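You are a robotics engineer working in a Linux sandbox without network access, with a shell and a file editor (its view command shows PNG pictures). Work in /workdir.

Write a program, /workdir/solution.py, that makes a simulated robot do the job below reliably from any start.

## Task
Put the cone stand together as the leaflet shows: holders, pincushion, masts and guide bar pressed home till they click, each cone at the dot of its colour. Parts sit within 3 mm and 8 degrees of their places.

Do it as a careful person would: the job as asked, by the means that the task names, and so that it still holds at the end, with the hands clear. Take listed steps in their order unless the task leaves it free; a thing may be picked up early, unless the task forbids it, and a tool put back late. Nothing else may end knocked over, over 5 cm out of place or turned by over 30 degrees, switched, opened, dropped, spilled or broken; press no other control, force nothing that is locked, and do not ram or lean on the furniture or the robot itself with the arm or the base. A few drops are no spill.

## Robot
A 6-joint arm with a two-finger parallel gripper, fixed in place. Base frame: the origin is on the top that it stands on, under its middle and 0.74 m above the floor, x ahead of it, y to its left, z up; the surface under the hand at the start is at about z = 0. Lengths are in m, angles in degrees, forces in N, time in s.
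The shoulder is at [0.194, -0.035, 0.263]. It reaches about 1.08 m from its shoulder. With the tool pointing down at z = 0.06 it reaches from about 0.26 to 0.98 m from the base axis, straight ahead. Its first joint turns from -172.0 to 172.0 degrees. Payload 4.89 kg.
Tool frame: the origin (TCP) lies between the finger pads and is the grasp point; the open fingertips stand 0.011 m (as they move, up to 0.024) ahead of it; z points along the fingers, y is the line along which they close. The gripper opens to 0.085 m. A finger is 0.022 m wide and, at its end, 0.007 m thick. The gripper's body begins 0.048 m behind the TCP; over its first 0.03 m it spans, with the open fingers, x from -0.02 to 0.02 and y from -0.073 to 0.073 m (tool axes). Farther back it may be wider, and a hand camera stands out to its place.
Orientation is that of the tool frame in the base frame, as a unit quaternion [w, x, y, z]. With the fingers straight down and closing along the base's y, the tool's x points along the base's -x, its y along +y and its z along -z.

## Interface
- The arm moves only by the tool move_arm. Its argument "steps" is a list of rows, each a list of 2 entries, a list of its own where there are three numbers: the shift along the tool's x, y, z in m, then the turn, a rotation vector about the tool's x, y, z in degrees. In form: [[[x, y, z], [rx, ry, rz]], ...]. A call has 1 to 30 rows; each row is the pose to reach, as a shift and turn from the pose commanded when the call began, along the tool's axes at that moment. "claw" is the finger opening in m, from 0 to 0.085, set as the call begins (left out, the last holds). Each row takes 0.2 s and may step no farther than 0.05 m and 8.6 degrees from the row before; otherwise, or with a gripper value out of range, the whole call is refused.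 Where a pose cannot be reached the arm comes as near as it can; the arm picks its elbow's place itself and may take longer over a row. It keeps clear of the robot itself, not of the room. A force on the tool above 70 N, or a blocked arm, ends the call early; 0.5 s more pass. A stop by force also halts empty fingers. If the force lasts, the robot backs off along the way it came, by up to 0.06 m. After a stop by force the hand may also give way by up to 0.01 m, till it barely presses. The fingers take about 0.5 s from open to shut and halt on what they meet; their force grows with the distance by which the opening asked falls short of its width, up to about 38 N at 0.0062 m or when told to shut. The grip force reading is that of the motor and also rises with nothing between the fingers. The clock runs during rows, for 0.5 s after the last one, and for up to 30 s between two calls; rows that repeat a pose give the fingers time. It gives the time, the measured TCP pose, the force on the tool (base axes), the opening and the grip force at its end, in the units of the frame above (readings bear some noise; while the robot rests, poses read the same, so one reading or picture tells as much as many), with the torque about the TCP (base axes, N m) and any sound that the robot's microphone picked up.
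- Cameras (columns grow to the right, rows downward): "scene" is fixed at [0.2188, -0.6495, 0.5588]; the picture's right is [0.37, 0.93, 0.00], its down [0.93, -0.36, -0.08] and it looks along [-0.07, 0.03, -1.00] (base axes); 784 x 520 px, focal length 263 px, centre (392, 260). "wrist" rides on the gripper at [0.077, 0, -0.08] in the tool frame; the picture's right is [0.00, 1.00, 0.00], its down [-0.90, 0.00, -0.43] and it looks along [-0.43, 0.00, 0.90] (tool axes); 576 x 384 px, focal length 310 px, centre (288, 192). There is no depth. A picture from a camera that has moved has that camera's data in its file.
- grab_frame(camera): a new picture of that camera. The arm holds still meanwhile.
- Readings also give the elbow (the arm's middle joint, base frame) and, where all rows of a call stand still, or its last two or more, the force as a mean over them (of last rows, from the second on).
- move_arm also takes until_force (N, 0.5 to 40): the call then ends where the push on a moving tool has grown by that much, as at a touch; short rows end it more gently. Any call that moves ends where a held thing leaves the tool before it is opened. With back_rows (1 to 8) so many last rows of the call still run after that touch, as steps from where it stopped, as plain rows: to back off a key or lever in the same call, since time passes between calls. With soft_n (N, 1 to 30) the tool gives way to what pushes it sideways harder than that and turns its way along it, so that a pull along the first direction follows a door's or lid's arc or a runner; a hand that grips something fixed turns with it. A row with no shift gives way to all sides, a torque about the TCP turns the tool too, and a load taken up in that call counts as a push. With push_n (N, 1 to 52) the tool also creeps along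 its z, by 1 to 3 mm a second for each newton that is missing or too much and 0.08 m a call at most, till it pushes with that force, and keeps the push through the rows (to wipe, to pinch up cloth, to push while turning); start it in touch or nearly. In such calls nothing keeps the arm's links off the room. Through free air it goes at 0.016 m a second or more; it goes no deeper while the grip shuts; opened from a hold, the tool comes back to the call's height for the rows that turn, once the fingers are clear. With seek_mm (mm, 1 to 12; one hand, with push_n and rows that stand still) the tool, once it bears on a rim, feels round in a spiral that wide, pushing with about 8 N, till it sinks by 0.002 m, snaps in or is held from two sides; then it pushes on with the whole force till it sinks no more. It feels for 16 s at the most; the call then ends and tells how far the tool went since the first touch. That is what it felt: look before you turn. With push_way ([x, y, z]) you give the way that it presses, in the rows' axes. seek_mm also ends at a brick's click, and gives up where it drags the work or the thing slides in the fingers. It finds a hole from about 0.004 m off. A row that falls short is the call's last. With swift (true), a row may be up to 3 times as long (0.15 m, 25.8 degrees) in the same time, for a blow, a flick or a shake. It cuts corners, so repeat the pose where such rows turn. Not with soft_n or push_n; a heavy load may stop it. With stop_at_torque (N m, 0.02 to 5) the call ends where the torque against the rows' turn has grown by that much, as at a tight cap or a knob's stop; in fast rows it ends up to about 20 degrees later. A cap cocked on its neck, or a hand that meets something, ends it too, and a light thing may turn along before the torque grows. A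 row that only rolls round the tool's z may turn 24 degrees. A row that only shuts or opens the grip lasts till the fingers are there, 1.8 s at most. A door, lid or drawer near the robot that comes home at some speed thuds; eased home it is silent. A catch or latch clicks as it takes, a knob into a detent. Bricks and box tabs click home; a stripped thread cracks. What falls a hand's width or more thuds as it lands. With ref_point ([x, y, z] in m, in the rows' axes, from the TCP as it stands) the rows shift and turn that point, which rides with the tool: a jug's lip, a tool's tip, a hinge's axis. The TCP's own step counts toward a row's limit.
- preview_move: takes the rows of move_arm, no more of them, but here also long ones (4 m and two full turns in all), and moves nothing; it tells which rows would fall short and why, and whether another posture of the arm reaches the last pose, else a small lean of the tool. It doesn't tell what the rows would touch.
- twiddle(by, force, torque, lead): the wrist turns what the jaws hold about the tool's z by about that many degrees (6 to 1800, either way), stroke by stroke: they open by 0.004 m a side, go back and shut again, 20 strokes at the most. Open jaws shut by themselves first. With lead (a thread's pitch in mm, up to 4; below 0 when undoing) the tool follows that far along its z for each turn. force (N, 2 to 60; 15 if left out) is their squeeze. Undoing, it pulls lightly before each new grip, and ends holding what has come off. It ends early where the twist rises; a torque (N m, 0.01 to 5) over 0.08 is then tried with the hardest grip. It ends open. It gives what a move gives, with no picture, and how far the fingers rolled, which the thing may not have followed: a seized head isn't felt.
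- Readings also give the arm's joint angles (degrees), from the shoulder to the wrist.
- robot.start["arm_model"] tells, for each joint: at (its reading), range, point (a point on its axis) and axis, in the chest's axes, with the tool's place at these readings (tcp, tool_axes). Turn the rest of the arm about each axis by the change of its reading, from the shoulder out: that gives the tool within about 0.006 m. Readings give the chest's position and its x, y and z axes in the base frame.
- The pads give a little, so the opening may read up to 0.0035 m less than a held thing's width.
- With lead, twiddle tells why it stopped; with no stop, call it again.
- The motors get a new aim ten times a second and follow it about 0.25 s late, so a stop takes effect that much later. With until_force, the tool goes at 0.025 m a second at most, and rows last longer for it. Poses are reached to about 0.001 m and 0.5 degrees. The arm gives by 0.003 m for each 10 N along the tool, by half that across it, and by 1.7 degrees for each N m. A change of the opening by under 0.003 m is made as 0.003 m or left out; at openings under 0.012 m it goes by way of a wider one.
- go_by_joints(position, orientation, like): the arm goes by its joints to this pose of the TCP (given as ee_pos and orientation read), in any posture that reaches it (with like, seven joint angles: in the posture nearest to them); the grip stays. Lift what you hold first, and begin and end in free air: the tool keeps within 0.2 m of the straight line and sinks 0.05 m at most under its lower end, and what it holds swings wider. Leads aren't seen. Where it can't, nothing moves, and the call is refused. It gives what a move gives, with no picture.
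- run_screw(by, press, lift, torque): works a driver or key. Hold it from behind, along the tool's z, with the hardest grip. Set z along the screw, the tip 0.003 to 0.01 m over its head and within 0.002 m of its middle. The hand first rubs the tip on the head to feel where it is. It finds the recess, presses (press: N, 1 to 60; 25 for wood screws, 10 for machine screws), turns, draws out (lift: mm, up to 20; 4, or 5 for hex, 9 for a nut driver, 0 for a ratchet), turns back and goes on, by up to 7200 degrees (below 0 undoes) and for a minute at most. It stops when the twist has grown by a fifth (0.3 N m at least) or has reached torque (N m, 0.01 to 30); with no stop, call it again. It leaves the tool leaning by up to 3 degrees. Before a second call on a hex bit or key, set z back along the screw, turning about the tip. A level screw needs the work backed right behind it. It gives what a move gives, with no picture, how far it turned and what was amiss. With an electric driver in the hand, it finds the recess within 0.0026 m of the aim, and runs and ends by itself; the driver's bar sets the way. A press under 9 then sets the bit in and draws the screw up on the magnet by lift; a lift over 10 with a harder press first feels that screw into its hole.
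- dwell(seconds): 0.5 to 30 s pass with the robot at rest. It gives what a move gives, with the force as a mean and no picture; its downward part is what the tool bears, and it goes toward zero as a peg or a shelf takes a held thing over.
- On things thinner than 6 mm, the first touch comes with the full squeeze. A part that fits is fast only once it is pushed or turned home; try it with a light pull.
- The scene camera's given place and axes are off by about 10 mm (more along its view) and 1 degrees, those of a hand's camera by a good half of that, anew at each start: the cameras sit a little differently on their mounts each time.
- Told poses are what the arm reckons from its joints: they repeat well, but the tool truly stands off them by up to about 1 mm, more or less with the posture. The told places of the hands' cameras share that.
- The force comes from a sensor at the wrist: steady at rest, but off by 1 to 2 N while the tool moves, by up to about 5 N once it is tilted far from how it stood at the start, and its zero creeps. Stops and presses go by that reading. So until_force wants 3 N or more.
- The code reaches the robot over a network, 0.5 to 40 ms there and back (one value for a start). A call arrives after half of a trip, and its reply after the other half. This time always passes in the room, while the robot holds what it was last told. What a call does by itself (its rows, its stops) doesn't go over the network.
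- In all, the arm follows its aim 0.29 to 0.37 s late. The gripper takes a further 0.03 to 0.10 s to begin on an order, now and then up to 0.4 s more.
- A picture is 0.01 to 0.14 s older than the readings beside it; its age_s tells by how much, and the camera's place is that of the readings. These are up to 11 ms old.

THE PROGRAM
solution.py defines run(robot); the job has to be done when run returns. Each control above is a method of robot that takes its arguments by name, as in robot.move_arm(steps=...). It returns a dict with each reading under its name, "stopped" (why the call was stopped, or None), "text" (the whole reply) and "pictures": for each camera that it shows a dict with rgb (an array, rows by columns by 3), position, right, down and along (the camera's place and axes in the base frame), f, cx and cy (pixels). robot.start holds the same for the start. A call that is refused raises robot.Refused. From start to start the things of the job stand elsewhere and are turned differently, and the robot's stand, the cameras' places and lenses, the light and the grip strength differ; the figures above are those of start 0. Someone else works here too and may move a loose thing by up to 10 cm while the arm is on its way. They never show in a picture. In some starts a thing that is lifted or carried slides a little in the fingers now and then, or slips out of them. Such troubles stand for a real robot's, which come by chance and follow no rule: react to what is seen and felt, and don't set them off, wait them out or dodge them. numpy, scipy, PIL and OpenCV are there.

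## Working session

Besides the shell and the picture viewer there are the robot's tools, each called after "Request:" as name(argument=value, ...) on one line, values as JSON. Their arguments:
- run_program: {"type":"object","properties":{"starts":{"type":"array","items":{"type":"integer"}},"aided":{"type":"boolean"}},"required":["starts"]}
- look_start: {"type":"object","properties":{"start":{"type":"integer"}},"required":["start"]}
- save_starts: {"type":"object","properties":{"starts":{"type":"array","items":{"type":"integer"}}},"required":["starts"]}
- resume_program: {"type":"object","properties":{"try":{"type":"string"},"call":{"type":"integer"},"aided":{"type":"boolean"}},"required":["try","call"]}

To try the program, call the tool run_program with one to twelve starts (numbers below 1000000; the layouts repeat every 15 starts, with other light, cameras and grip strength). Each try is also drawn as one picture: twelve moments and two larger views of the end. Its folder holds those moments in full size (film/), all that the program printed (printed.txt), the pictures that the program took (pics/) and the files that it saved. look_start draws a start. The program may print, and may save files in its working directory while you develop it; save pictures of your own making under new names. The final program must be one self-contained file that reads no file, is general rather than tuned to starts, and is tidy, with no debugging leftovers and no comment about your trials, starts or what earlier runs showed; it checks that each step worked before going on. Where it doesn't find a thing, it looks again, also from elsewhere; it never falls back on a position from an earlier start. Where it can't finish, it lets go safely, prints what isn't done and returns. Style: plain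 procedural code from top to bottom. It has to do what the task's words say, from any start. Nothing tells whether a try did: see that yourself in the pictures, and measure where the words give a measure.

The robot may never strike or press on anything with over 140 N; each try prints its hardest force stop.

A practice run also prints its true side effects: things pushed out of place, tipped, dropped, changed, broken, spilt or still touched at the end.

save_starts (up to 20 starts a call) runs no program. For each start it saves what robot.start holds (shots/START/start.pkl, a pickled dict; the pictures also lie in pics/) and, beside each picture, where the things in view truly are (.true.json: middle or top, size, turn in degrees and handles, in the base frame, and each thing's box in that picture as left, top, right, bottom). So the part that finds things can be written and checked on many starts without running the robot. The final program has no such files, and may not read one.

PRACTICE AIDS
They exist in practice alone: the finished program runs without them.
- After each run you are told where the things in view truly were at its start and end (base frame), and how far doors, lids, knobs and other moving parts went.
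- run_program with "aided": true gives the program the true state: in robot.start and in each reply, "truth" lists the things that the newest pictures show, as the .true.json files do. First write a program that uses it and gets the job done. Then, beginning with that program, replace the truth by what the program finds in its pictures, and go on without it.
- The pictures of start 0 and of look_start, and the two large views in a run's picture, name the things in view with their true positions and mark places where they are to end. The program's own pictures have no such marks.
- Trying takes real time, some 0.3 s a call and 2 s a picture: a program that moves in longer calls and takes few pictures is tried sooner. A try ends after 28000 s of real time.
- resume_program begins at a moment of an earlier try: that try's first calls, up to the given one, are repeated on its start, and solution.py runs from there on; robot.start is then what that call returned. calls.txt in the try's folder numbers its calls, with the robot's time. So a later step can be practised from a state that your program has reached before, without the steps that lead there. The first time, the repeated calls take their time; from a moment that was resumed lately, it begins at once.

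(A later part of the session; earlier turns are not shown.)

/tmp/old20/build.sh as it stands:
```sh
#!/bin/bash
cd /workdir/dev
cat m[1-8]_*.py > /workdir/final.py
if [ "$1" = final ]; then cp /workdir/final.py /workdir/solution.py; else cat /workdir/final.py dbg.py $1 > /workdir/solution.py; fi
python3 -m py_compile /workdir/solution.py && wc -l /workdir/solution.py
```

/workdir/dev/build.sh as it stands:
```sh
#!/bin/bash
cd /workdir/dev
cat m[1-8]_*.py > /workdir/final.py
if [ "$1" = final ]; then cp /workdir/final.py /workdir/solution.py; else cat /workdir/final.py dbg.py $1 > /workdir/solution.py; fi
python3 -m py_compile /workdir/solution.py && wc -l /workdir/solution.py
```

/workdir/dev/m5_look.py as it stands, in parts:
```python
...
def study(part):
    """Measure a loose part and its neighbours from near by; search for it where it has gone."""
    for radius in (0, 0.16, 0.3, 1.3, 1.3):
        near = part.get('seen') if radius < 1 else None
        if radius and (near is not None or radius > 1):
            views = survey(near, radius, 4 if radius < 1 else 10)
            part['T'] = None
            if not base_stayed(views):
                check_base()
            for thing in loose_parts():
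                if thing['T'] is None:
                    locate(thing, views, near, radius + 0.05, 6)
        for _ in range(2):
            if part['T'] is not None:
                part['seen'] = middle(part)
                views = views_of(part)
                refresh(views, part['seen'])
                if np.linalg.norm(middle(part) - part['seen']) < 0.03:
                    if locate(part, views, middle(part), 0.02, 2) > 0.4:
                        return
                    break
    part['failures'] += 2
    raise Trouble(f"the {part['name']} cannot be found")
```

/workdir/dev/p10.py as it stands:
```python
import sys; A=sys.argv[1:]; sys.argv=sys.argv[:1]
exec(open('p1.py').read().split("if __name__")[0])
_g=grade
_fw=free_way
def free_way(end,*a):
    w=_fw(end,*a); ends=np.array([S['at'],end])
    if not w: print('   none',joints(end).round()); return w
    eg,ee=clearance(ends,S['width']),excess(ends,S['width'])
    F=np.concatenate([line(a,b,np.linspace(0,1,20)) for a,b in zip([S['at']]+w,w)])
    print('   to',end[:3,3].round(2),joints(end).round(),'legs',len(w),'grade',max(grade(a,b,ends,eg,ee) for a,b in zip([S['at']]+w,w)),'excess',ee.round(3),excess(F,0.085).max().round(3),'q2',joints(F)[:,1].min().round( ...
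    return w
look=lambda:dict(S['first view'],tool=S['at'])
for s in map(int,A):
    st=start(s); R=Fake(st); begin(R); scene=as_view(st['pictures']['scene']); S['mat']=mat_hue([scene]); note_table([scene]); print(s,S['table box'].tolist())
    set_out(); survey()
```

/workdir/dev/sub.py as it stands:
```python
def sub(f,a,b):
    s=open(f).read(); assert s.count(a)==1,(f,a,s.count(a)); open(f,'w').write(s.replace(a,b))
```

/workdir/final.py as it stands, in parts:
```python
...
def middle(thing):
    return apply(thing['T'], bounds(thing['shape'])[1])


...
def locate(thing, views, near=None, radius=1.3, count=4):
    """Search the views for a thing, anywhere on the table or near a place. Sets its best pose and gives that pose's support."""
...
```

```bash
cd /workdir/dev; python3 - <<'E'
from sub import sub
sub('m5_look.py',"if locate(part, views, middle(part), 0.02, 2) > 0.4:\n","if locate(part, views, middle(part), 0.02, 2) > (0.4 if radius < 1 else 0.3):     # the best on the whole table may be faint\n")
E
./build.sh; python3 p10.py 61 46 87 86 | grep -v "grade 0" | cut -c1-150
```

```text
1794 /workdir/solution.py
61 [[-0.07999999999999896, -0.119999999999999], [1.0500000000000023, 0.6600000000000017]]
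46 [[-0.119999999999999, -0.09999999999999898], [1.020000000000002, 0.6400000000000017]]
87 [[-0.08999999999999897, -1.0799999999999998], [0.5200000000000016, 0.09000000000000119]]
   to [ 0.07 -0.68  0.36] [-93.  26.  73. 100. 110. -93.] legs 1 grade 2 excess [0.156 0.   ] 0.156 q2 26.0
86 [[-0.119999999999999, -0.10999999999999899], [1.0300000000000018, 0.6300000000000017]]
```

Request:
run_program(starts=[86,90,91,93,94,95,97,99,100,101,103,104], aided=true)

```text
start 86: the program ran to its end; ended at 905 s after 393 calls; force stops 0; side effects: none; picture: runs/042_start86/film.png
truly, at the start (base frame, m): cone stand base middle [0.427, 0.245, 0.042], turned -77.0 degrees; red overlock cone middle [0.233, 0.39, 0.058], turned 90.0 degrees; yellow overlock cone middle [0.137, 0.315, 0.058], turned 90.0 degrees; green overlock cone middle [0.133, 0.406, 0.058], turned -108.0 degrees; blue overlock cone middle [0.233, 0.315, 0.058], turned 90.0 degrees; cone holder middle [0.119, 0.19, 0.031], turned 90.0 degrees; cone holder middle [0.283, 0.173, 0.024], turned -57.0 degrees; cone holder middle [0.119, 0.252, 0.031], turned 90.0 degrees; cone holder middle [0.22, 0.242, 0.024], turned -1.0 degrees; green lower mast middle [0.733, 0.313, 0.055], turned 96.0 degrees; white upper mast middle [0.852, 0.325, 0.048], turned 96.0 degrees; thread guide bar middle [0.785, 0.394, 0.024], turned 6.0 degrees; pink pincushion middle [0.789, 0.113, 0.021], turned 91.0 degrees; cone stand leaflet middle [0.45, 0.567, 0.133], turned 1.0 degrees; mast board middle [0.794, 0.304, 0.01], turned 6.0 degrees; cone board middle [0.185, 0.29, 0.005], turned 0.0 degrees
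truly, at the end (base frame, m): cone stand base middle [0.427, 0.245, 0.042], turned -77.0 degrees; red overlock cone middle [0.382, 0.341, 0.071], turned 68.0 degrees; yellow overlock cone middle [0.398, 0.274, 0.071], turned 52.0 degrees; green overlock cone middle [0.414, 0.207, 0.071], turned -166.0 degrees; blue overlock cone middle [0.429, 0.139, 0.071], turned 43.0 degrees; cone holder middle [0.413, 0.207, 0.044], turned 64.0 degrees; cone holder middle [0.397, 0.274, 0.044], turned -152.0 degrees; green lower mast middle [0.474, 0.256, 0.074], turned 103.0 degrees; white upper mast middle [0.474, 0.256, 0.152], turned 103.0 degrees; thread guide bar middle [0.474, 0.256, 0.198], turned -77.0 degrees; pink pincushion middle [0.493, 0.158, 0.044], turned 91.0 degrees; cone board middle [0.185, 0.29, 0.005], turned 0.0 degrees; cone stand leaflet middle [0.45, 0.567, 0.133], turned 1.0 degrees
The cone stand is put together.
calls 393 robot time 904.9 cpu 113

start 90: the program ran to its end; ended at 970 s after 436 calls; force stops 0; side effects: none; picture: runs/042_start90/film.png
truly, at the start (base frame, m): cone stand base middle [0.221, -0.48, 0.042], turned -69.0 degrees; red overlock cone middle [0.161, -0.738, 0.058], turned 77.0 degrees; yellow overlock cone middle [0.202, -0.822, 0.058], turned 157.0 degrees; green overlock cone middle [0.049, -0.848, 0.022], turned 93.0 degrees; blue overlock cone middle [0.235, -0.717, 0.058], turned 180.0 degrees; cone holder middle [0.36, -0.831, 0.031], turned 180.0 degrees; cone holder middle [0.36, -0.699, 0.031], turned 180.0 degrees; cone holder middle [0.3, -0.857, 0.024], turned 61.0 degrees; cone holder middle [0.31, -0.746, 0.024], turned 80.0 degrees; green lower mast middle [0.247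, -0.202, 0.055], turned 163.0 degrees; white upper mast middle [0.283, -0.087, 0.048], turned 163.0 degrees; thread guide bar middle [0.194, -0.122, 0.024], turned 73.0 degrees; pink pincushion middle [0.361, -0.174, 0.03], turned 163.0 degrees; vinyl record middle [-0.113, -1.14, 0.168], turned 180.0 degrees; vinyl record middle [-0.058, -1.14, 0.168], turned 180.0 degrees; cone stand leaflet middle [-0.024, -0.456, 0.133], turned 90.0 degrees
truly, at the end (base frame, m): cone stand base middle [0.222, -0.48, 0.042], turned -69.0 degrees; red overlock cone middle [0.165, -0.391, 0.071], turned 80.0 degrees; yellow overlock cone middle [0.189, -0.456, 0.071], turned 146.0 degrees; green overlock cone middle [0.213, -0.521, 0.071], turned -93.0 degrees; blue overlock cone middle [0.238, -0.585, 0.071], turned 177.0 degrees; cone holder middle [0.213, -0.52, 0.044], turned 168.0 degrees; cone holder middle [0.189, -0.456, 0.045], turned -139.0 degrees; green lower mast middle [0.266, -0.463, 0.074], turned -69.0 degrees; white upper mast middle [0.266, -0.463, 0.152], turned -68.0 degrees; thread guide bar middle [0.266, -0.463, 0.198], turned 110.0 degrees; pink pincushion middle [0.298, -0.558, 0.044], turned 128.0 degrees; cone stand leaflet middle [-0.024, -0.456, 0.133], turned 90.0 degrees; cone board middle [0.26, -0.765, 0.005], turned 90.0 degrees; mast board middle [0.28, -0.149, 0.01], turned 73.0 degrees
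The cone stand is put together.
calls 436 robot time 970.2 cpu 135

start 91: the program ran to its end; ended at 1121 s after 490 calls; force stops 0; side effects: none; picture: runs/042_start91/film.png
truly, at the start (base frame, m): cone stand base middle [0.47, 0.228, 0.042], turned -128.0 degrees; red overlock cone middle [0.233, 0.39, 0.058], turned 90.0 degrees; yellow overlock cone middle [0.152, 0.312, 0.058], turned -16.0 degrees; green overlock cone middle [0.137, 0.39, 0.058], turned 90.0 degrees; blue overlock cone middle [0.265, 0.303, 0.058], turned -81.0 degrees; cone holder middle [0.057, 0.202, 0.018], turned -141.0 degrees; cone holder middle [0.281, 0.205, 0.024], turned 120.0 degrees; cone holder middle [0.013, 0.268, 0.015], turned 29.0 degrees; cone holder middle [0.174, 0.232, 0.024], turned 141.0 degrees; green lower mast middle [0.717, 0.319, 0.055], turned 95.0 degrees; white upper mast middle [0.837, 0.329, 0.048], turned 95.0 degrees; thread guide bar middle [0.77, 0.399, 0.024], turned 5.0 degrees; pink pincushion middle [0.736, 0.118, 0.021], turned -136.0 degrees; cone stand leaflet middle [0.407, 0.555, 0.133], turned -4.0 degrees; cone board middle [0.185, 0.29, 0.005], turned 0.0 degrees
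truly, at the end (base frame, m): cone stand base middle [0.47, 0.227, 0.042], turned -128.0 degrees; red overlock cone middle [0.517, 0.323, 0.071], turned 68.0 degrees; yellow overlock cone middle [0.474, 0.268, 0.071], turned -52.0 degrees; green overlock cone middle [0.432, 0.213, 0.071], turned -15.0 degrees; blue overlock cone middle [0.389, 0.159, 0.071], turned -86.0 degrees; cone holder middle [0.432, 0.214, 0.044], turned -11.0 degrees; cone holder middle [0.474, 0.268, 0.044], turned -115.0 degrees; green lower mast middle [0.508, 0.198, 0.074], turned 52.0 degrees; white upper mast middle [0.508, 0.198, 0.152], turned 52.0 degrees; thread guide bar middle [0.508, 0.198, 0.198], turned 52.0 degrees; pink pincushion middle [0.443, 0.121, 0.044], turned -132.0 degrees; cone stand leaflet middle [0.407, 0.555, 0.133], turned -4.0 degrees; cone board middle [0.185, 0.29, 0.005], turned 0.0 degrees; mast board middle [0.778, 0.309, 0.01], turned 5.0 degrees
The cone stand is put together.
calls 490 robot time 1120.6 cpu 140

start 93: the program ran to its end; ended at 899 s after 401 calls; force stops 0; side effects: none; picture: runs/042_start93/film.png
truly, at the start (base frame, m): cone stand base middle [0.334, -0.473, 0.042], turned 142.0 degrees; red overlock cone middle [0.16, -0.717, 0.058], turned 180.0 degrees; yellow overlock cone middle [0.198, -0.94, 0.022], turned -2.0 degrees; green overlock cone middle [0.145, -0.793, 0.058], turned -31.0 degrees; blue overlock cone middle [0.235, -0.717, 0.058], turned 180.0 degrees; cone holder middle [0.36, -0.831, 0.031], turned 180.0 degrees; cone holder middle [0.36, -0.699, 0.031], turned 180.0 degrees; cone holder middle [0.298, -0.831, 0.031], turned 180.0 degrees; cone holder middle [0.316,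 -0.757, 0.024], turned -97.0 degrees; green lower mast middle [0.239, -0.23, 0.055], turned 179.0 degrees; white upper mast middle [0.241, -0.111, 0.048], turned 179.0 degrees; thread guide bar middle [0.165, -0.169, 0.024], turned 89.0 degrees; pink pincushion middle [0.427, -0.203, 0.021], turned 130.0 degrees; cone board middle [0.26, -0.765, 0.005], turned 90.0 degrees
truly, at the end (base frame, m): cone stand base middle [0.333, -0.472, 0.042], turned 142.0 degrees; red overlock cone middle [0.429, -0.518, 0.071], turned -158.0 degrees; yellow overlock cone middle [0.374, -0.476, 0.071], turned 176.0 degrees; green overlock cone middle [0.319, -0.434, 0.071], turned -5.0 degrees; blue overlock cone middle [0.265, -0.392, 0.071], turned 177.0 degrees; cone holder middle [0.319, -0.434, 0.044], turned -176.0 degrees; cone holder middle [0.374, -0.476, 0.044], turned -168.0 degrees; green lower mast middle [0.304, -0.51, 0.074], turned 142.0 degrees; white upper mast middle [0.304, -0.51, 0.152], turned 142.0 degrees; thread guide bar middle [0.304, -0.51, 0.198], turned 142.0 degrees; pink pincushion middle [0.227, -0.446, 0.044], turned 72.0 degrees; cone stand leaflet middle [-0.016, -0.514, 0.133], turned 89.0 degrees; mast board middle [0.255, -0.171, 0.01], turned 89.0 degrees; cone board middle [0.26, -0.765, 0.005], turned 90.0 degrees
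The cone stand is put together.
calls 401 robot time 898.9 cpu 108

start 94: the program ran to its end; ended at 1186 s after 511 calls; force stops 0; side effects: none; picture: runs/042_start94/film.png
truly, at the start (base frame, m): cone stand base middle [0.334, -0.475, 0.042], turned 10.0 degrees; red overlock cone middle [0.16, -0.717, 0.058], turned 180.0 degrees; yellow overlock cone middle [0.235, -0.813, 0.058], turned 180.0 degrees; green overlock cone middle [0.131, -0.828, 0.058], turned -61.0 degrees; blue overlock cone middle [0.229, -0.692, 0.058], turned 82.0 degrees; cone holder middle [0.352, -0.854, 0.024], turned -99.0 degrees; cone holder middle [0.349, -0.772, 0.024], turned 24.0 degrees; cone holder middle [0.298, -0.831, 0.031], turned 180.0 degrees; cone holder middle [0.298, -0.699, 0.031], turned -180.0 degrees; green lower mast middle [0.229, -0.241, 0.055], turned 176.0 degrees; white upper mast middle [0.237, -0.121, 0.048], turned 176.0 degrees; thread guide bar middle [0.158, -0.176, 0.024], turned 86.0 degrees; pink pincushion middle [0.431, -0.165, 0.021], turned -79.0 degrees; mast board middle [0.248, -0.182, 0.01], turned 86.0 degrees
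truly, at the end (base frame, m): cone stand base middle [0.334, -0.475, 0.042], turned 10.0 degrees; red overlock cone middle [0.237, -0.516, 0.071], turned -167.0 degrees; yellow overlock cone middle [0.304, -0.503, 0.071], turned -166.0 degrees; green overlock cone middle [0.372, -0.491, 0.071], turned -58.0 degrees; blue overlock cone middle [0.44, -0.479, 0.071], turned 102.0 degrees; cone holder middle [0.372, -0.491, 0.045], turned -154.0 degrees; cone holder middle [0.304, -0.503, 0.044], turned -180.0 degrees; green lower mast middle [0.326, -0.428, 0.074], turned 12.0 degrees; white upper mast middle [0.326, -0.428, 0.152], turned -170.0 degrees; thread guide bar middle [0.326, -0.428, 0.198], turned 10.0 degrees; pink pincushion middle [0.425, -0.414, 0.044], turned -114.0 degrees; cone stand leaflet middle [-0.012, -0.522, 0.133], turned 89.0 degrees; cone board middle [0.26, -0.765, 0.005], turned 90.0 degrees; mast board middle [0.248, -0.182, 0.01], turned 86.0 degrees
Trying again: the lower mast slipped out of the fingers.
The cone stand is put together.
calls 511 robot time 1186.5 cpu 129

start 95: the program ran to its end; ended at 965 s after 437 calls; force stops 0; side effects: none; picture: runs/042_start95/film.png
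truly, at the start (base frame, m): cone stand base middle [0.305, -0.457, 0.042], turned 32.0 degrees; red overlock cone middle [0.16, -0.717, 0.058], turned -180.0 degrees; yellow overlock cone middle [0.235, -0.813, 0.058], turned -180.0 degrees; green overlock cone middle [0.053, -0.842, 0.022], turned -93.0 degrees; blue overlock cone middle [0.235, -0.717, 0.058], turned -180.0 degrees; cone holder middle [0.344, -0.762, 0.024], turned 100.0 degrees; cone holder middle [0.36, -0.699, 0.031], turned -180.0 degrees; cone holder middle [0.295, -0.85, 0.024], turned -116.0 degrees; cone holder middle [0.298, -0.699, 0.031], turned -180.0 degrees; green lower mast middle [0.255, -0.228, 0.055], turned -175.0 degrees; white upper mast middle [0.245, -0.108, 0.048], turned -175.0 degrees; thread guide bar middle [0.176, -0.174, 0.024], turned 95.0 degrees; pink pincushion middle [0.35, -0.159, 0.03], turned -175.0 degrees; mast board middle [0.265, -0.167, 0.01], turned 95.0 degrees
truly, at the end (base frame, m): cone stand base middle [0.305, -0.457, 0.042], turned 32.0 degrees; red overlock cone middle [0.23, -0.532, 0.071], turned -165.0 degrees; yellow overlock cone middle [0.288, -0.495, 0.071], turned -166.0 degrees; green overlock cone middle [0.346, -0.458, 0.071], turned -11.0 degrees; blue overlock cone middle [0.404, -0.421, 0.071], turned -157.0 degrees; cone holder middle [0.346, -0.457, 0.044], turned -118.0 degrees; cone holder middle [0.288, -0.494, 0.044], turned -170.0 degrees; green lower mast middle [0.28, -0.417, 0.074], turned -147.0 degrees; white upper mast middle [0.28, -0.417, 0.152], turned -147.0 degrees; thread guide bar middle [0.28, -0.417, 0.198], turned 33.0 degrees; pink pincushion middle [0.366, -0.366, 0.044], turned -177.0 degrees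; cone stand leaflet middle [-0.017, -0.496, 0.133], turned 90.0 degrees; cone board middle [0.26, -0.765, 0.005], turned 90.0 degrees; mast board middle [0.265, -0.167, 0.01], turned 95.0 degrees
The cone stand is put together.
calls 437 robot time 965.1 cpu 127

start 97: the program ran to its end; ended at 1054 s after 464 calls; force stops 0; side effects: none; picture: runs/042_start97/film.png
truly, at the start (base frame, m): cone stand base middle [0.338, -0.508, 0.042], turned 29.0 degrees; red overlock cone middle [0.16, -0.717, 0.058], turned -180.0 degrees; yellow overlock cone middle [0.266, -0.846, 0.058], turned -95.0 degrees; green overlock cone middle [0.183, -0.864, 0.058], turned 157.0 degrees; blue overlock cone middle [0.235, -0.717, 0.058], turned -180.0 degrees; cone holder middle [0.354, -0.75, 0.024], turned 158.0 degrees; cone holder middle [0.391, -0.677, 0.024], turned -42.0 degrees; cone holder middle [0.349, -0.888, 0.019], turned -27.0 degrees; cone holder middle [0.298, -0.699, 0.031], turned -180.0 degrees; green lower mast middle [0.277, -0.231, 0.055], turned -164.0 degrees; white upper mast middle [0.245, -0.115, 0.048], turned -164.0 degrees; thread guide bar middle [0.189, -0.193, 0.024], turned 106.0 degrees; pink pincushion middle [0.427, -0.146, 0.02], turned 30.0 degrees; cone stand leaflet middle [-0.012, -0.499, 0.133], turned 88.0 degrees; cone board middle [0.26, -0.765, 0.005], turned 90.0 degrees
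truly, at the end (base frame, m): cone stand base middle [0.338, -0.508, 0.042], turned 29.0 degrees; red overlock cone middle [0.258, -0.578, 0.071], turned -174.0 degrees; yellow overlock cone middle [0.318, -0.544, 0.071], turned -61.0 degrees; green overlock cone middle [0.379, -0.51, 0.071], turned -6.0 degrees; blue overlock cone middle [0.44, -0.477, 0.071], turned -151.0 degrees; cone holder middle [0.318, -0.544, 0.045], turned 123.0 degrees; cone holder middle [0.379, -0.511, 0.044], turned -120.0 degrees; cone holder middle [0.258, -0.577, 0.044], turned 171.0 degrees; green lower mast middle [0.315, -0.466, 0.074], turned -151.0 degrees; white upper mast middle [0.315, -0.466, 0.152], turned -151.0 degrees; thread guide bar middle [0.315, -0.466, 0.198], turned -151.0 degrees; pink pincushion middle [0.404, -0.421, 0.044], turned -17.0 degrees; cone board middle [0.26, -0.765, 0.005], turned 90.0 degrees; cone stand leaflet middle [-0.012, -0.499, 0.133], turned 88.0 degrees; mast board middle [0.276, -0.169, 0.01], turned 106.0 degrees
Trying again: the holder is not where it was.
Trying again: the holder slipped out of the fingers.
Trying again: the green cone slipped out of the fingers.
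The cone stand is put together.
calls 464 robot time 1053.6 cpu 137

start 99: the program ran to its end; ended at 803 s after 363 calls; force stops 0; side effects: none; picture: runs/042_start99/film.png
truly, at the start (base frame, m): cone stand base middle [0.203, -0.491, 0.042], turned 95.0 degrees; red overlock cone middle [0.16, -0.717, 0.058], turned 180.0 degrees; yellow overlock cone middle [0.235, -0.813, 0.058], turned 180.0 degrees; green overlock cone middle [0.145, -0.844, 0.058], turned 68.0 degrees; blue overlock cone middle [0.235, -0.717, 0.058], turned 180.0 degrees; cone holder middle [0.36, -0.831, 0.031], turned 180.0 degrees; cone holder middle [0.352, -0.712, 0.024], turned -18.0 degrees; cone holder middle [0.298, -0.831, 0.031], turned 180.0 degrees; cone holder middle [0.298, -0.699, 0.031], turned 180.0 degrees; green lower mast middle [0.251, -0.208, 0.055], turned 165.0 degrees; white upper mast middle [0.282, -0.092, 0.048], turned 165.0 degrees; thread guide bar middle [0.194, -0.131, 0.024], turned 75.0 degrees; pink pincushion middle [0.363, -0.176, 0.03], turned 165.0 degrees; mast board middle [0.281, -0.154, 0.01], turned 75.0 degrees
truly, at the end (base frame, m): cone stand base middle [0.203, -0.491, 0.042], turned 95.0 degrees; red overlock cone middle [0.234, -0.591, 0.071], turned -169.0 degrees; yellow overlock cone middle [0.228, -0.523, 0.071], turned -174.0 degrees; green overlock cone middle [0.222, -0.455, 0.071], turned 54.0 degrees; blue overlock cone middle [0.216, -0.386, 0.071], turned -180.0 degrees; cone holder middle [0.228, -0.523, 0.045], turned 176.0 degrees; cone holder middle [0.235, -0.592, 0.044], turned 171.0 degrees; cone holder middle [0.222, -0.454, 0.044], turned 168.0 degrees; green lower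 mast middle [0.155, -0.495, 0.074], turned -85.0 degrees; white upper mast middle [0.155, -0.495, 0.152], turned -84.0 degrees; thread guide bar middle [0.155, -0.495, 0.198], turned 95.0 degrees; pink pincushion middle [0.15, -0.395, 0.044], turned 123.0 degrees; cone stand leaflet middle [0.004, -0.493, 0.133], turned 90.0 degrees; cone board middle [0.26, -0.765, 0.005], turned 90.0 degrees; mast board middle [0.281, -0.154, 0.01], turned 75.0 degrees
Trying again: the fingers missed the guide bar.
The cone stand is put together.
calls 363 robot time 803.5 cpu 103

start 100: the program ran to its end; ended at 896 s after 407 calls; force stops 0; side effects: none; picture: runs/042_start100/film.png
truly, at the start (base frame, m): cone stand base middle [0.303, -0.422, 0.042], turned -6.0 degrees; red overlock cone middle [0.16, -0.717, 0.058], turned 180.0 degrees; yellow overlock cone middle [0.235, -0.813, 0.058], turned 180.0 degrees; green overlock cone middle [0.077, -0.923, 0.021], turned -66.0 degrees; blue overlock cone middle [0.235, -0.717, 0.058], turned 180.0 degrees; cone holder middle [0.36, -0.831, 0.031], turned 180.0 degrees; cone holder middle [0.36, -0.699, 0.031], turned 180.0 degrees; cone holder middle [0.293, -0.887, 0.019], turned -82.0 degrees; cone holder middle [0.298, -0.699, 0.031], turned 180.0 degrees; green lower mast middle [0.245, -0.255, 0.055], turned -180.0 degrees; white upper mast middle [0.245, -0.135, 0.048], turned -180.0 degrees; thread guide bar middle [0.17, -0.195, 0.024], turned 90.0 degrees; pink pincushion middle [0.345, -0.195, 0.03], turned -180.0 degrees; cone stand leaflet middle [-0.015, -0.48, 0.133], turned 90.0 degrees; cone board middle [0.26, -0.765, 0.005], turned 90.0 degrees; mast board middle [0.26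, -0.195, 0.01], turned 90.0 degrees
truly, at the end (base frame, m): cone stand base middle [0.303, -0.422, 0.042], turned -6.0 degrees; red overlock cone middle [0.197, -0.433, 0.071], turned -173.0 degrees; yellow overlock cone middle [0.266, -0.44, 0.071], turned -176.0 degrees; green overlock cone middle [0.335, -0.447, 0.071], turned -152.0 degrees; blue overlock cone middle [0.403, -0.454, 0.071], turned -158.0 degrees; cone holder middle [0.335, -0.447, 0.044], turned -178.0 degrees; cone holder middle [0.266, -0.44, 0.044], turned 173.0 degrees; green lower mast middle [0.308, -0.374, 0.074], turned 174.0 degrees; white upper mast middle [0.308, -0.374, 0.152], turned 174.0 degrees; thread guide bar middle [0.308, -0.374, 0.198], turned 174.0 degrees; pink pincushion middle [0.407, -0.388, 0.044], turned 175.0 degrees; cone stand leaflet middle [-0.015, -0.48, 0.133], turned 90.0 degrees; mast board middle [0.26, -0.195, 0.01], turned 90.0 degrees
The cone stand is put together.
calls 407 robot time 896.3 cpu 101

start 101: the program ran to its end; ended at 842 s after 370 calls; force stops 0; side effects: none; picture: runs/042_start101/film.png
truly, at the start (base frame, m): cone stand base middle [0.427, 0.245, 0.042], turned -77.0 degrees; red overlock cone middle [0.233, 0.39, 0.058], turned 90.0 degrees; yellow overlock cone middle [0.137, 0.315, 0.058], turned 90.0 degrees; green overlock cone middle [0.133, 0.406, 0.058], turned -108.0 degrees; blue overlock cone middle [0.233, 0.315, 0.058], turned 90.0 degrees; cone holder middle [0.119, 0.19, 0.031], turned 90.0 degrees; cone holder middle [0.282, 0.173, 0.024], turned -57.0 degrees; cone holder middle [0.119, 0.252, 0.031], turned 90.0 degrees; cone holder middle [0.22, 0.242, 0.024],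 turned -1.0 degrees; green lower mast middle [0.733, 0.313, 0.055], turned 96.0 degrees; white upper mast middle [0.852, 0.326, 0.048], turned 96.0 degrees; thread guide bar middle [0.784, 0.394, 0.024], turned 6.0 degrees; pink pincushion middle [0.789, 0.113, 0.021], turned 91.0 degrees
truly, at the end (base frame, m): cone stand base middle [0.426, 0.246, 0.042], turned -77.0 degrees; red overlock cone middle [0.381, 0.342, 0.071], turned 69.0 degrees; yellow overlock cone middle [0.397, 0.274, 0.071], turned 35.0 degrees; green overlock cone middle [0.413, 0.207, 0.071], turned -148.0 degrees; blue overlock cone middle [0.429, 0.14, 0.071], turned 62.0 degrees; cone holder middle [0.413, 0.207, 0.045], turned 50.0 degrees; cone holder middle [0.397, 0.274, 0.044], turned -151.0 degrees; green lower mast middle [0.473, 0.257, 0.074], turned 103.0 degrees; white upper mast middle [0.473, 0.257, 0.152], turned 103.0 degrees; thread guide bar middle [0.473, 0.257, 0.198], turned -77.0 degrees; pink pincushion middle [0.492, 0.158, 0.044], turned 82.0 degrees; cone board middle [0.185, 0.29, 0.005], turned 0.0 degrees; cone stand leaflet middle [0.45, 0.567, 0.133], turned 1.0 degrees
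Trying again: the holder is not where it was.
The cone stand is put together.
calls 370 robot time 842.1 cpu 104

start 103: the program ran to its end; ended at 1035 s after 461 calls; force stops 0; side effects: none; picture: runs/042_start103/film.png
truly, at the start (base frame, m): cone stand base middle [0.34, -0.44, 0.042], turned 170.0 degrees; red overlock cone middle [0.16, -0.717, 0.058], turned 180.0 degrees; yellow overlock cone middle [0.224, -0.947, 0.022], turned -153.0 degrees; green overlock cone middle [0.145, -0.835, 0.058], turned 140.0 degrees; blue overlock cone middle [0.235, -0.717, 0.058], turned 180.0 degrees; cone holder middle [0.36, -0.831, 0.031], turned 180.0 degrees; cone holder middle [0.361, -0.668, 0.024], turned -150.0 degrees; cone holder middle [0.282, -0.959, 0.015], turned 69.0 degrees; cone holder middle [0.325, -0.753, 0.024], turned -4.0 degrees; green lower mast middle [0.245, -0.254, 0.055], turned 180.0 degrees; white upper mast middle [0.245, -0.134, 0.048], turned 180.0 degrees; thread guide bar middle [0.17, -0.194, 0.024], turned 90.0 degrees; pink pincushion middle [0.432, -0.223, 0.021], turned -145.0 degrees; cone stand leaflet middle [-0.019, -0.492, 0.133], turned 90.0 degrees; mast board middle [0.26, -0.194, 0.01], turned 90.0 degrees
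truly, at the end (base frame, m): cone stand base middle [0.34, -0.44, 0.042], turned 171.0 degrees; red overlock cone middle [0.446, -0.436, 0.071], turned -154.0 degrees; yellow overlock cone middle [0.378, -0.424, 0.071], turned -116.0 degrees; green overlock cone middle [0.31, -0.412, 0.071], turned 154.0 degrees; blue overlock cone middle [0.241, -0.402, 0.071], turned 159.0 degrees; cone holder middle [0.378, -0.424, 0.044], turned -104.0 degrees; cone holder middle [0.31, -0.413, 0.045], turned -53.0 degrees; green lower mast middle [0.332, -0.488, 0.074], turned 171.0 degrees; white upper mast middle [0.332, -0.488, 0.152], turned 170.0 degrees; thread guide bar middle [0.332, -0.488, 0.198], turned -9.0 degrees; pink pincushion middle [0.234, -0.467, 0.044], turned 171.0 degrees; mast board middle [0.26, -0.194, 0.01], turned 90.0 degrees; cone stand leaflet middle [-0.019, -0.492, 0.133], turned 90.0 degrees; cone board middle [0.26, -0.765, 0.005], turned 90.0 degrees
The cone stand is put together.
calls 461 robot time 1035.2 cpu 136

start 104: the program ran to its end; ended at 1138 s after 487 calls; force stops 0; side effects: none; picture: runs/042_start104/film.png
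truly, at the start (base frame, m): cone stand base middle [0.312, -0.474, 0.042], turned 175.0 degrees; red overlock cone middle [0.16, -0.717, 0.058], turned -180.0 degrees; yellow overlock cone middle [0.235, -0.813, 0.058], turned -180.0 degrees; green overlock cone middle [0.062, -0.814, 0.022], turned -90.0 degrees; blue overlock cone middle [0.164, -0.596, 0.022], turned -164.0 degrees; cone holder middle [0.36, -0.831, 0.031], turned -180.0 degrees; cone holder middle [0.369, -0.674, 0.024], turned -146.0 degrees; cone holder middle [0.31, -0.823, 0.024], turned -1.0 degrees; cone holder middle [0.274, -0.739, 0.024], turned -154.0 degrees; green lower mast middle [0.257, -0.226, 0.055], turned -177.0 degrees; white upper mast middle [0.251, -0.106, 0.048], turned -177.0 degrees; thread guide bar middle [0.179, -0.17, 0.024], turned 93.0 degrees; pink pincushion middle [0.47, -0.145, 0.021], turned 114.0 degrees; mast board middle [0.269, -0.165, 0.01], turned 93.0 degrees
truly, at the end (base frame, m): cone stand base middle [0.311, -0.474, 0.042], turned 175.0 degrees; red overlock cone middle [0.416, -0.461, 0.071], turned -150.0 degrees; yellow overlock cone middle [0.347, -0.455, 0.071], turned -168.0 degrees; green overlock cone middle [0.278, -0.45, 0.071], turned 113.0 degrees; blue overlock cone middle [0.21, -0.444, 0.071], turned 23.0 degrees; cone holder middle [0.279, -0.449, 0.044], turned -119.0 degrees; cone holder middle [0.348, -0.455, 0.044], turned -119.0 degrees; green lower mast middle [0.308, -0.522, 0.074], turned 176.0 degrees; white upper mast middle [0.308, -0.522, 0.152], turned 176.0 degrees; thread guide bar middle [0.308, -0.522, 0.198], turned -4.0 degrees; pink pincushion middle [0.208, -0.51, 0.044], turned -155.0 degrees; cone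 stand leaflet middle [-0.013, -0.502, 0.133], turned 92.0 degrees; mast board middle [0.269, -0.165, 0.01], turned 93.0 degrees; cone board middle [0.26, -0.765, 0.005], turned 90.0 degrees
The cone stand is put together.
calls 487 robot time 1138.3 cpu 136
```

```bash
cd /workdir/dev && cat build.sh && ./build.sh final && wc -l /workdir/solution.py && grep -n "truth\|dbg\|pickle\|open(" /workdir/solution.py | head; python3 -c "import ast;ast.parse(open('/workdir/solution.py').read())"
```

```text
#!/bin/bash
cd /workdir/dev
cat m[1-8]_*.py > /workdir/final.py
if [ "$1" = final ]; then cp /workdir/final.py /workdir/solution.py; else cat /workdir/final.py dbg.py $1 > /workdir/solution.py; fi
python3 -m py_compile /workdir/solution.py && wc -l /workdir/solution.py
1714 /workdir/solution.py
1714 /workdir/solution.py
```

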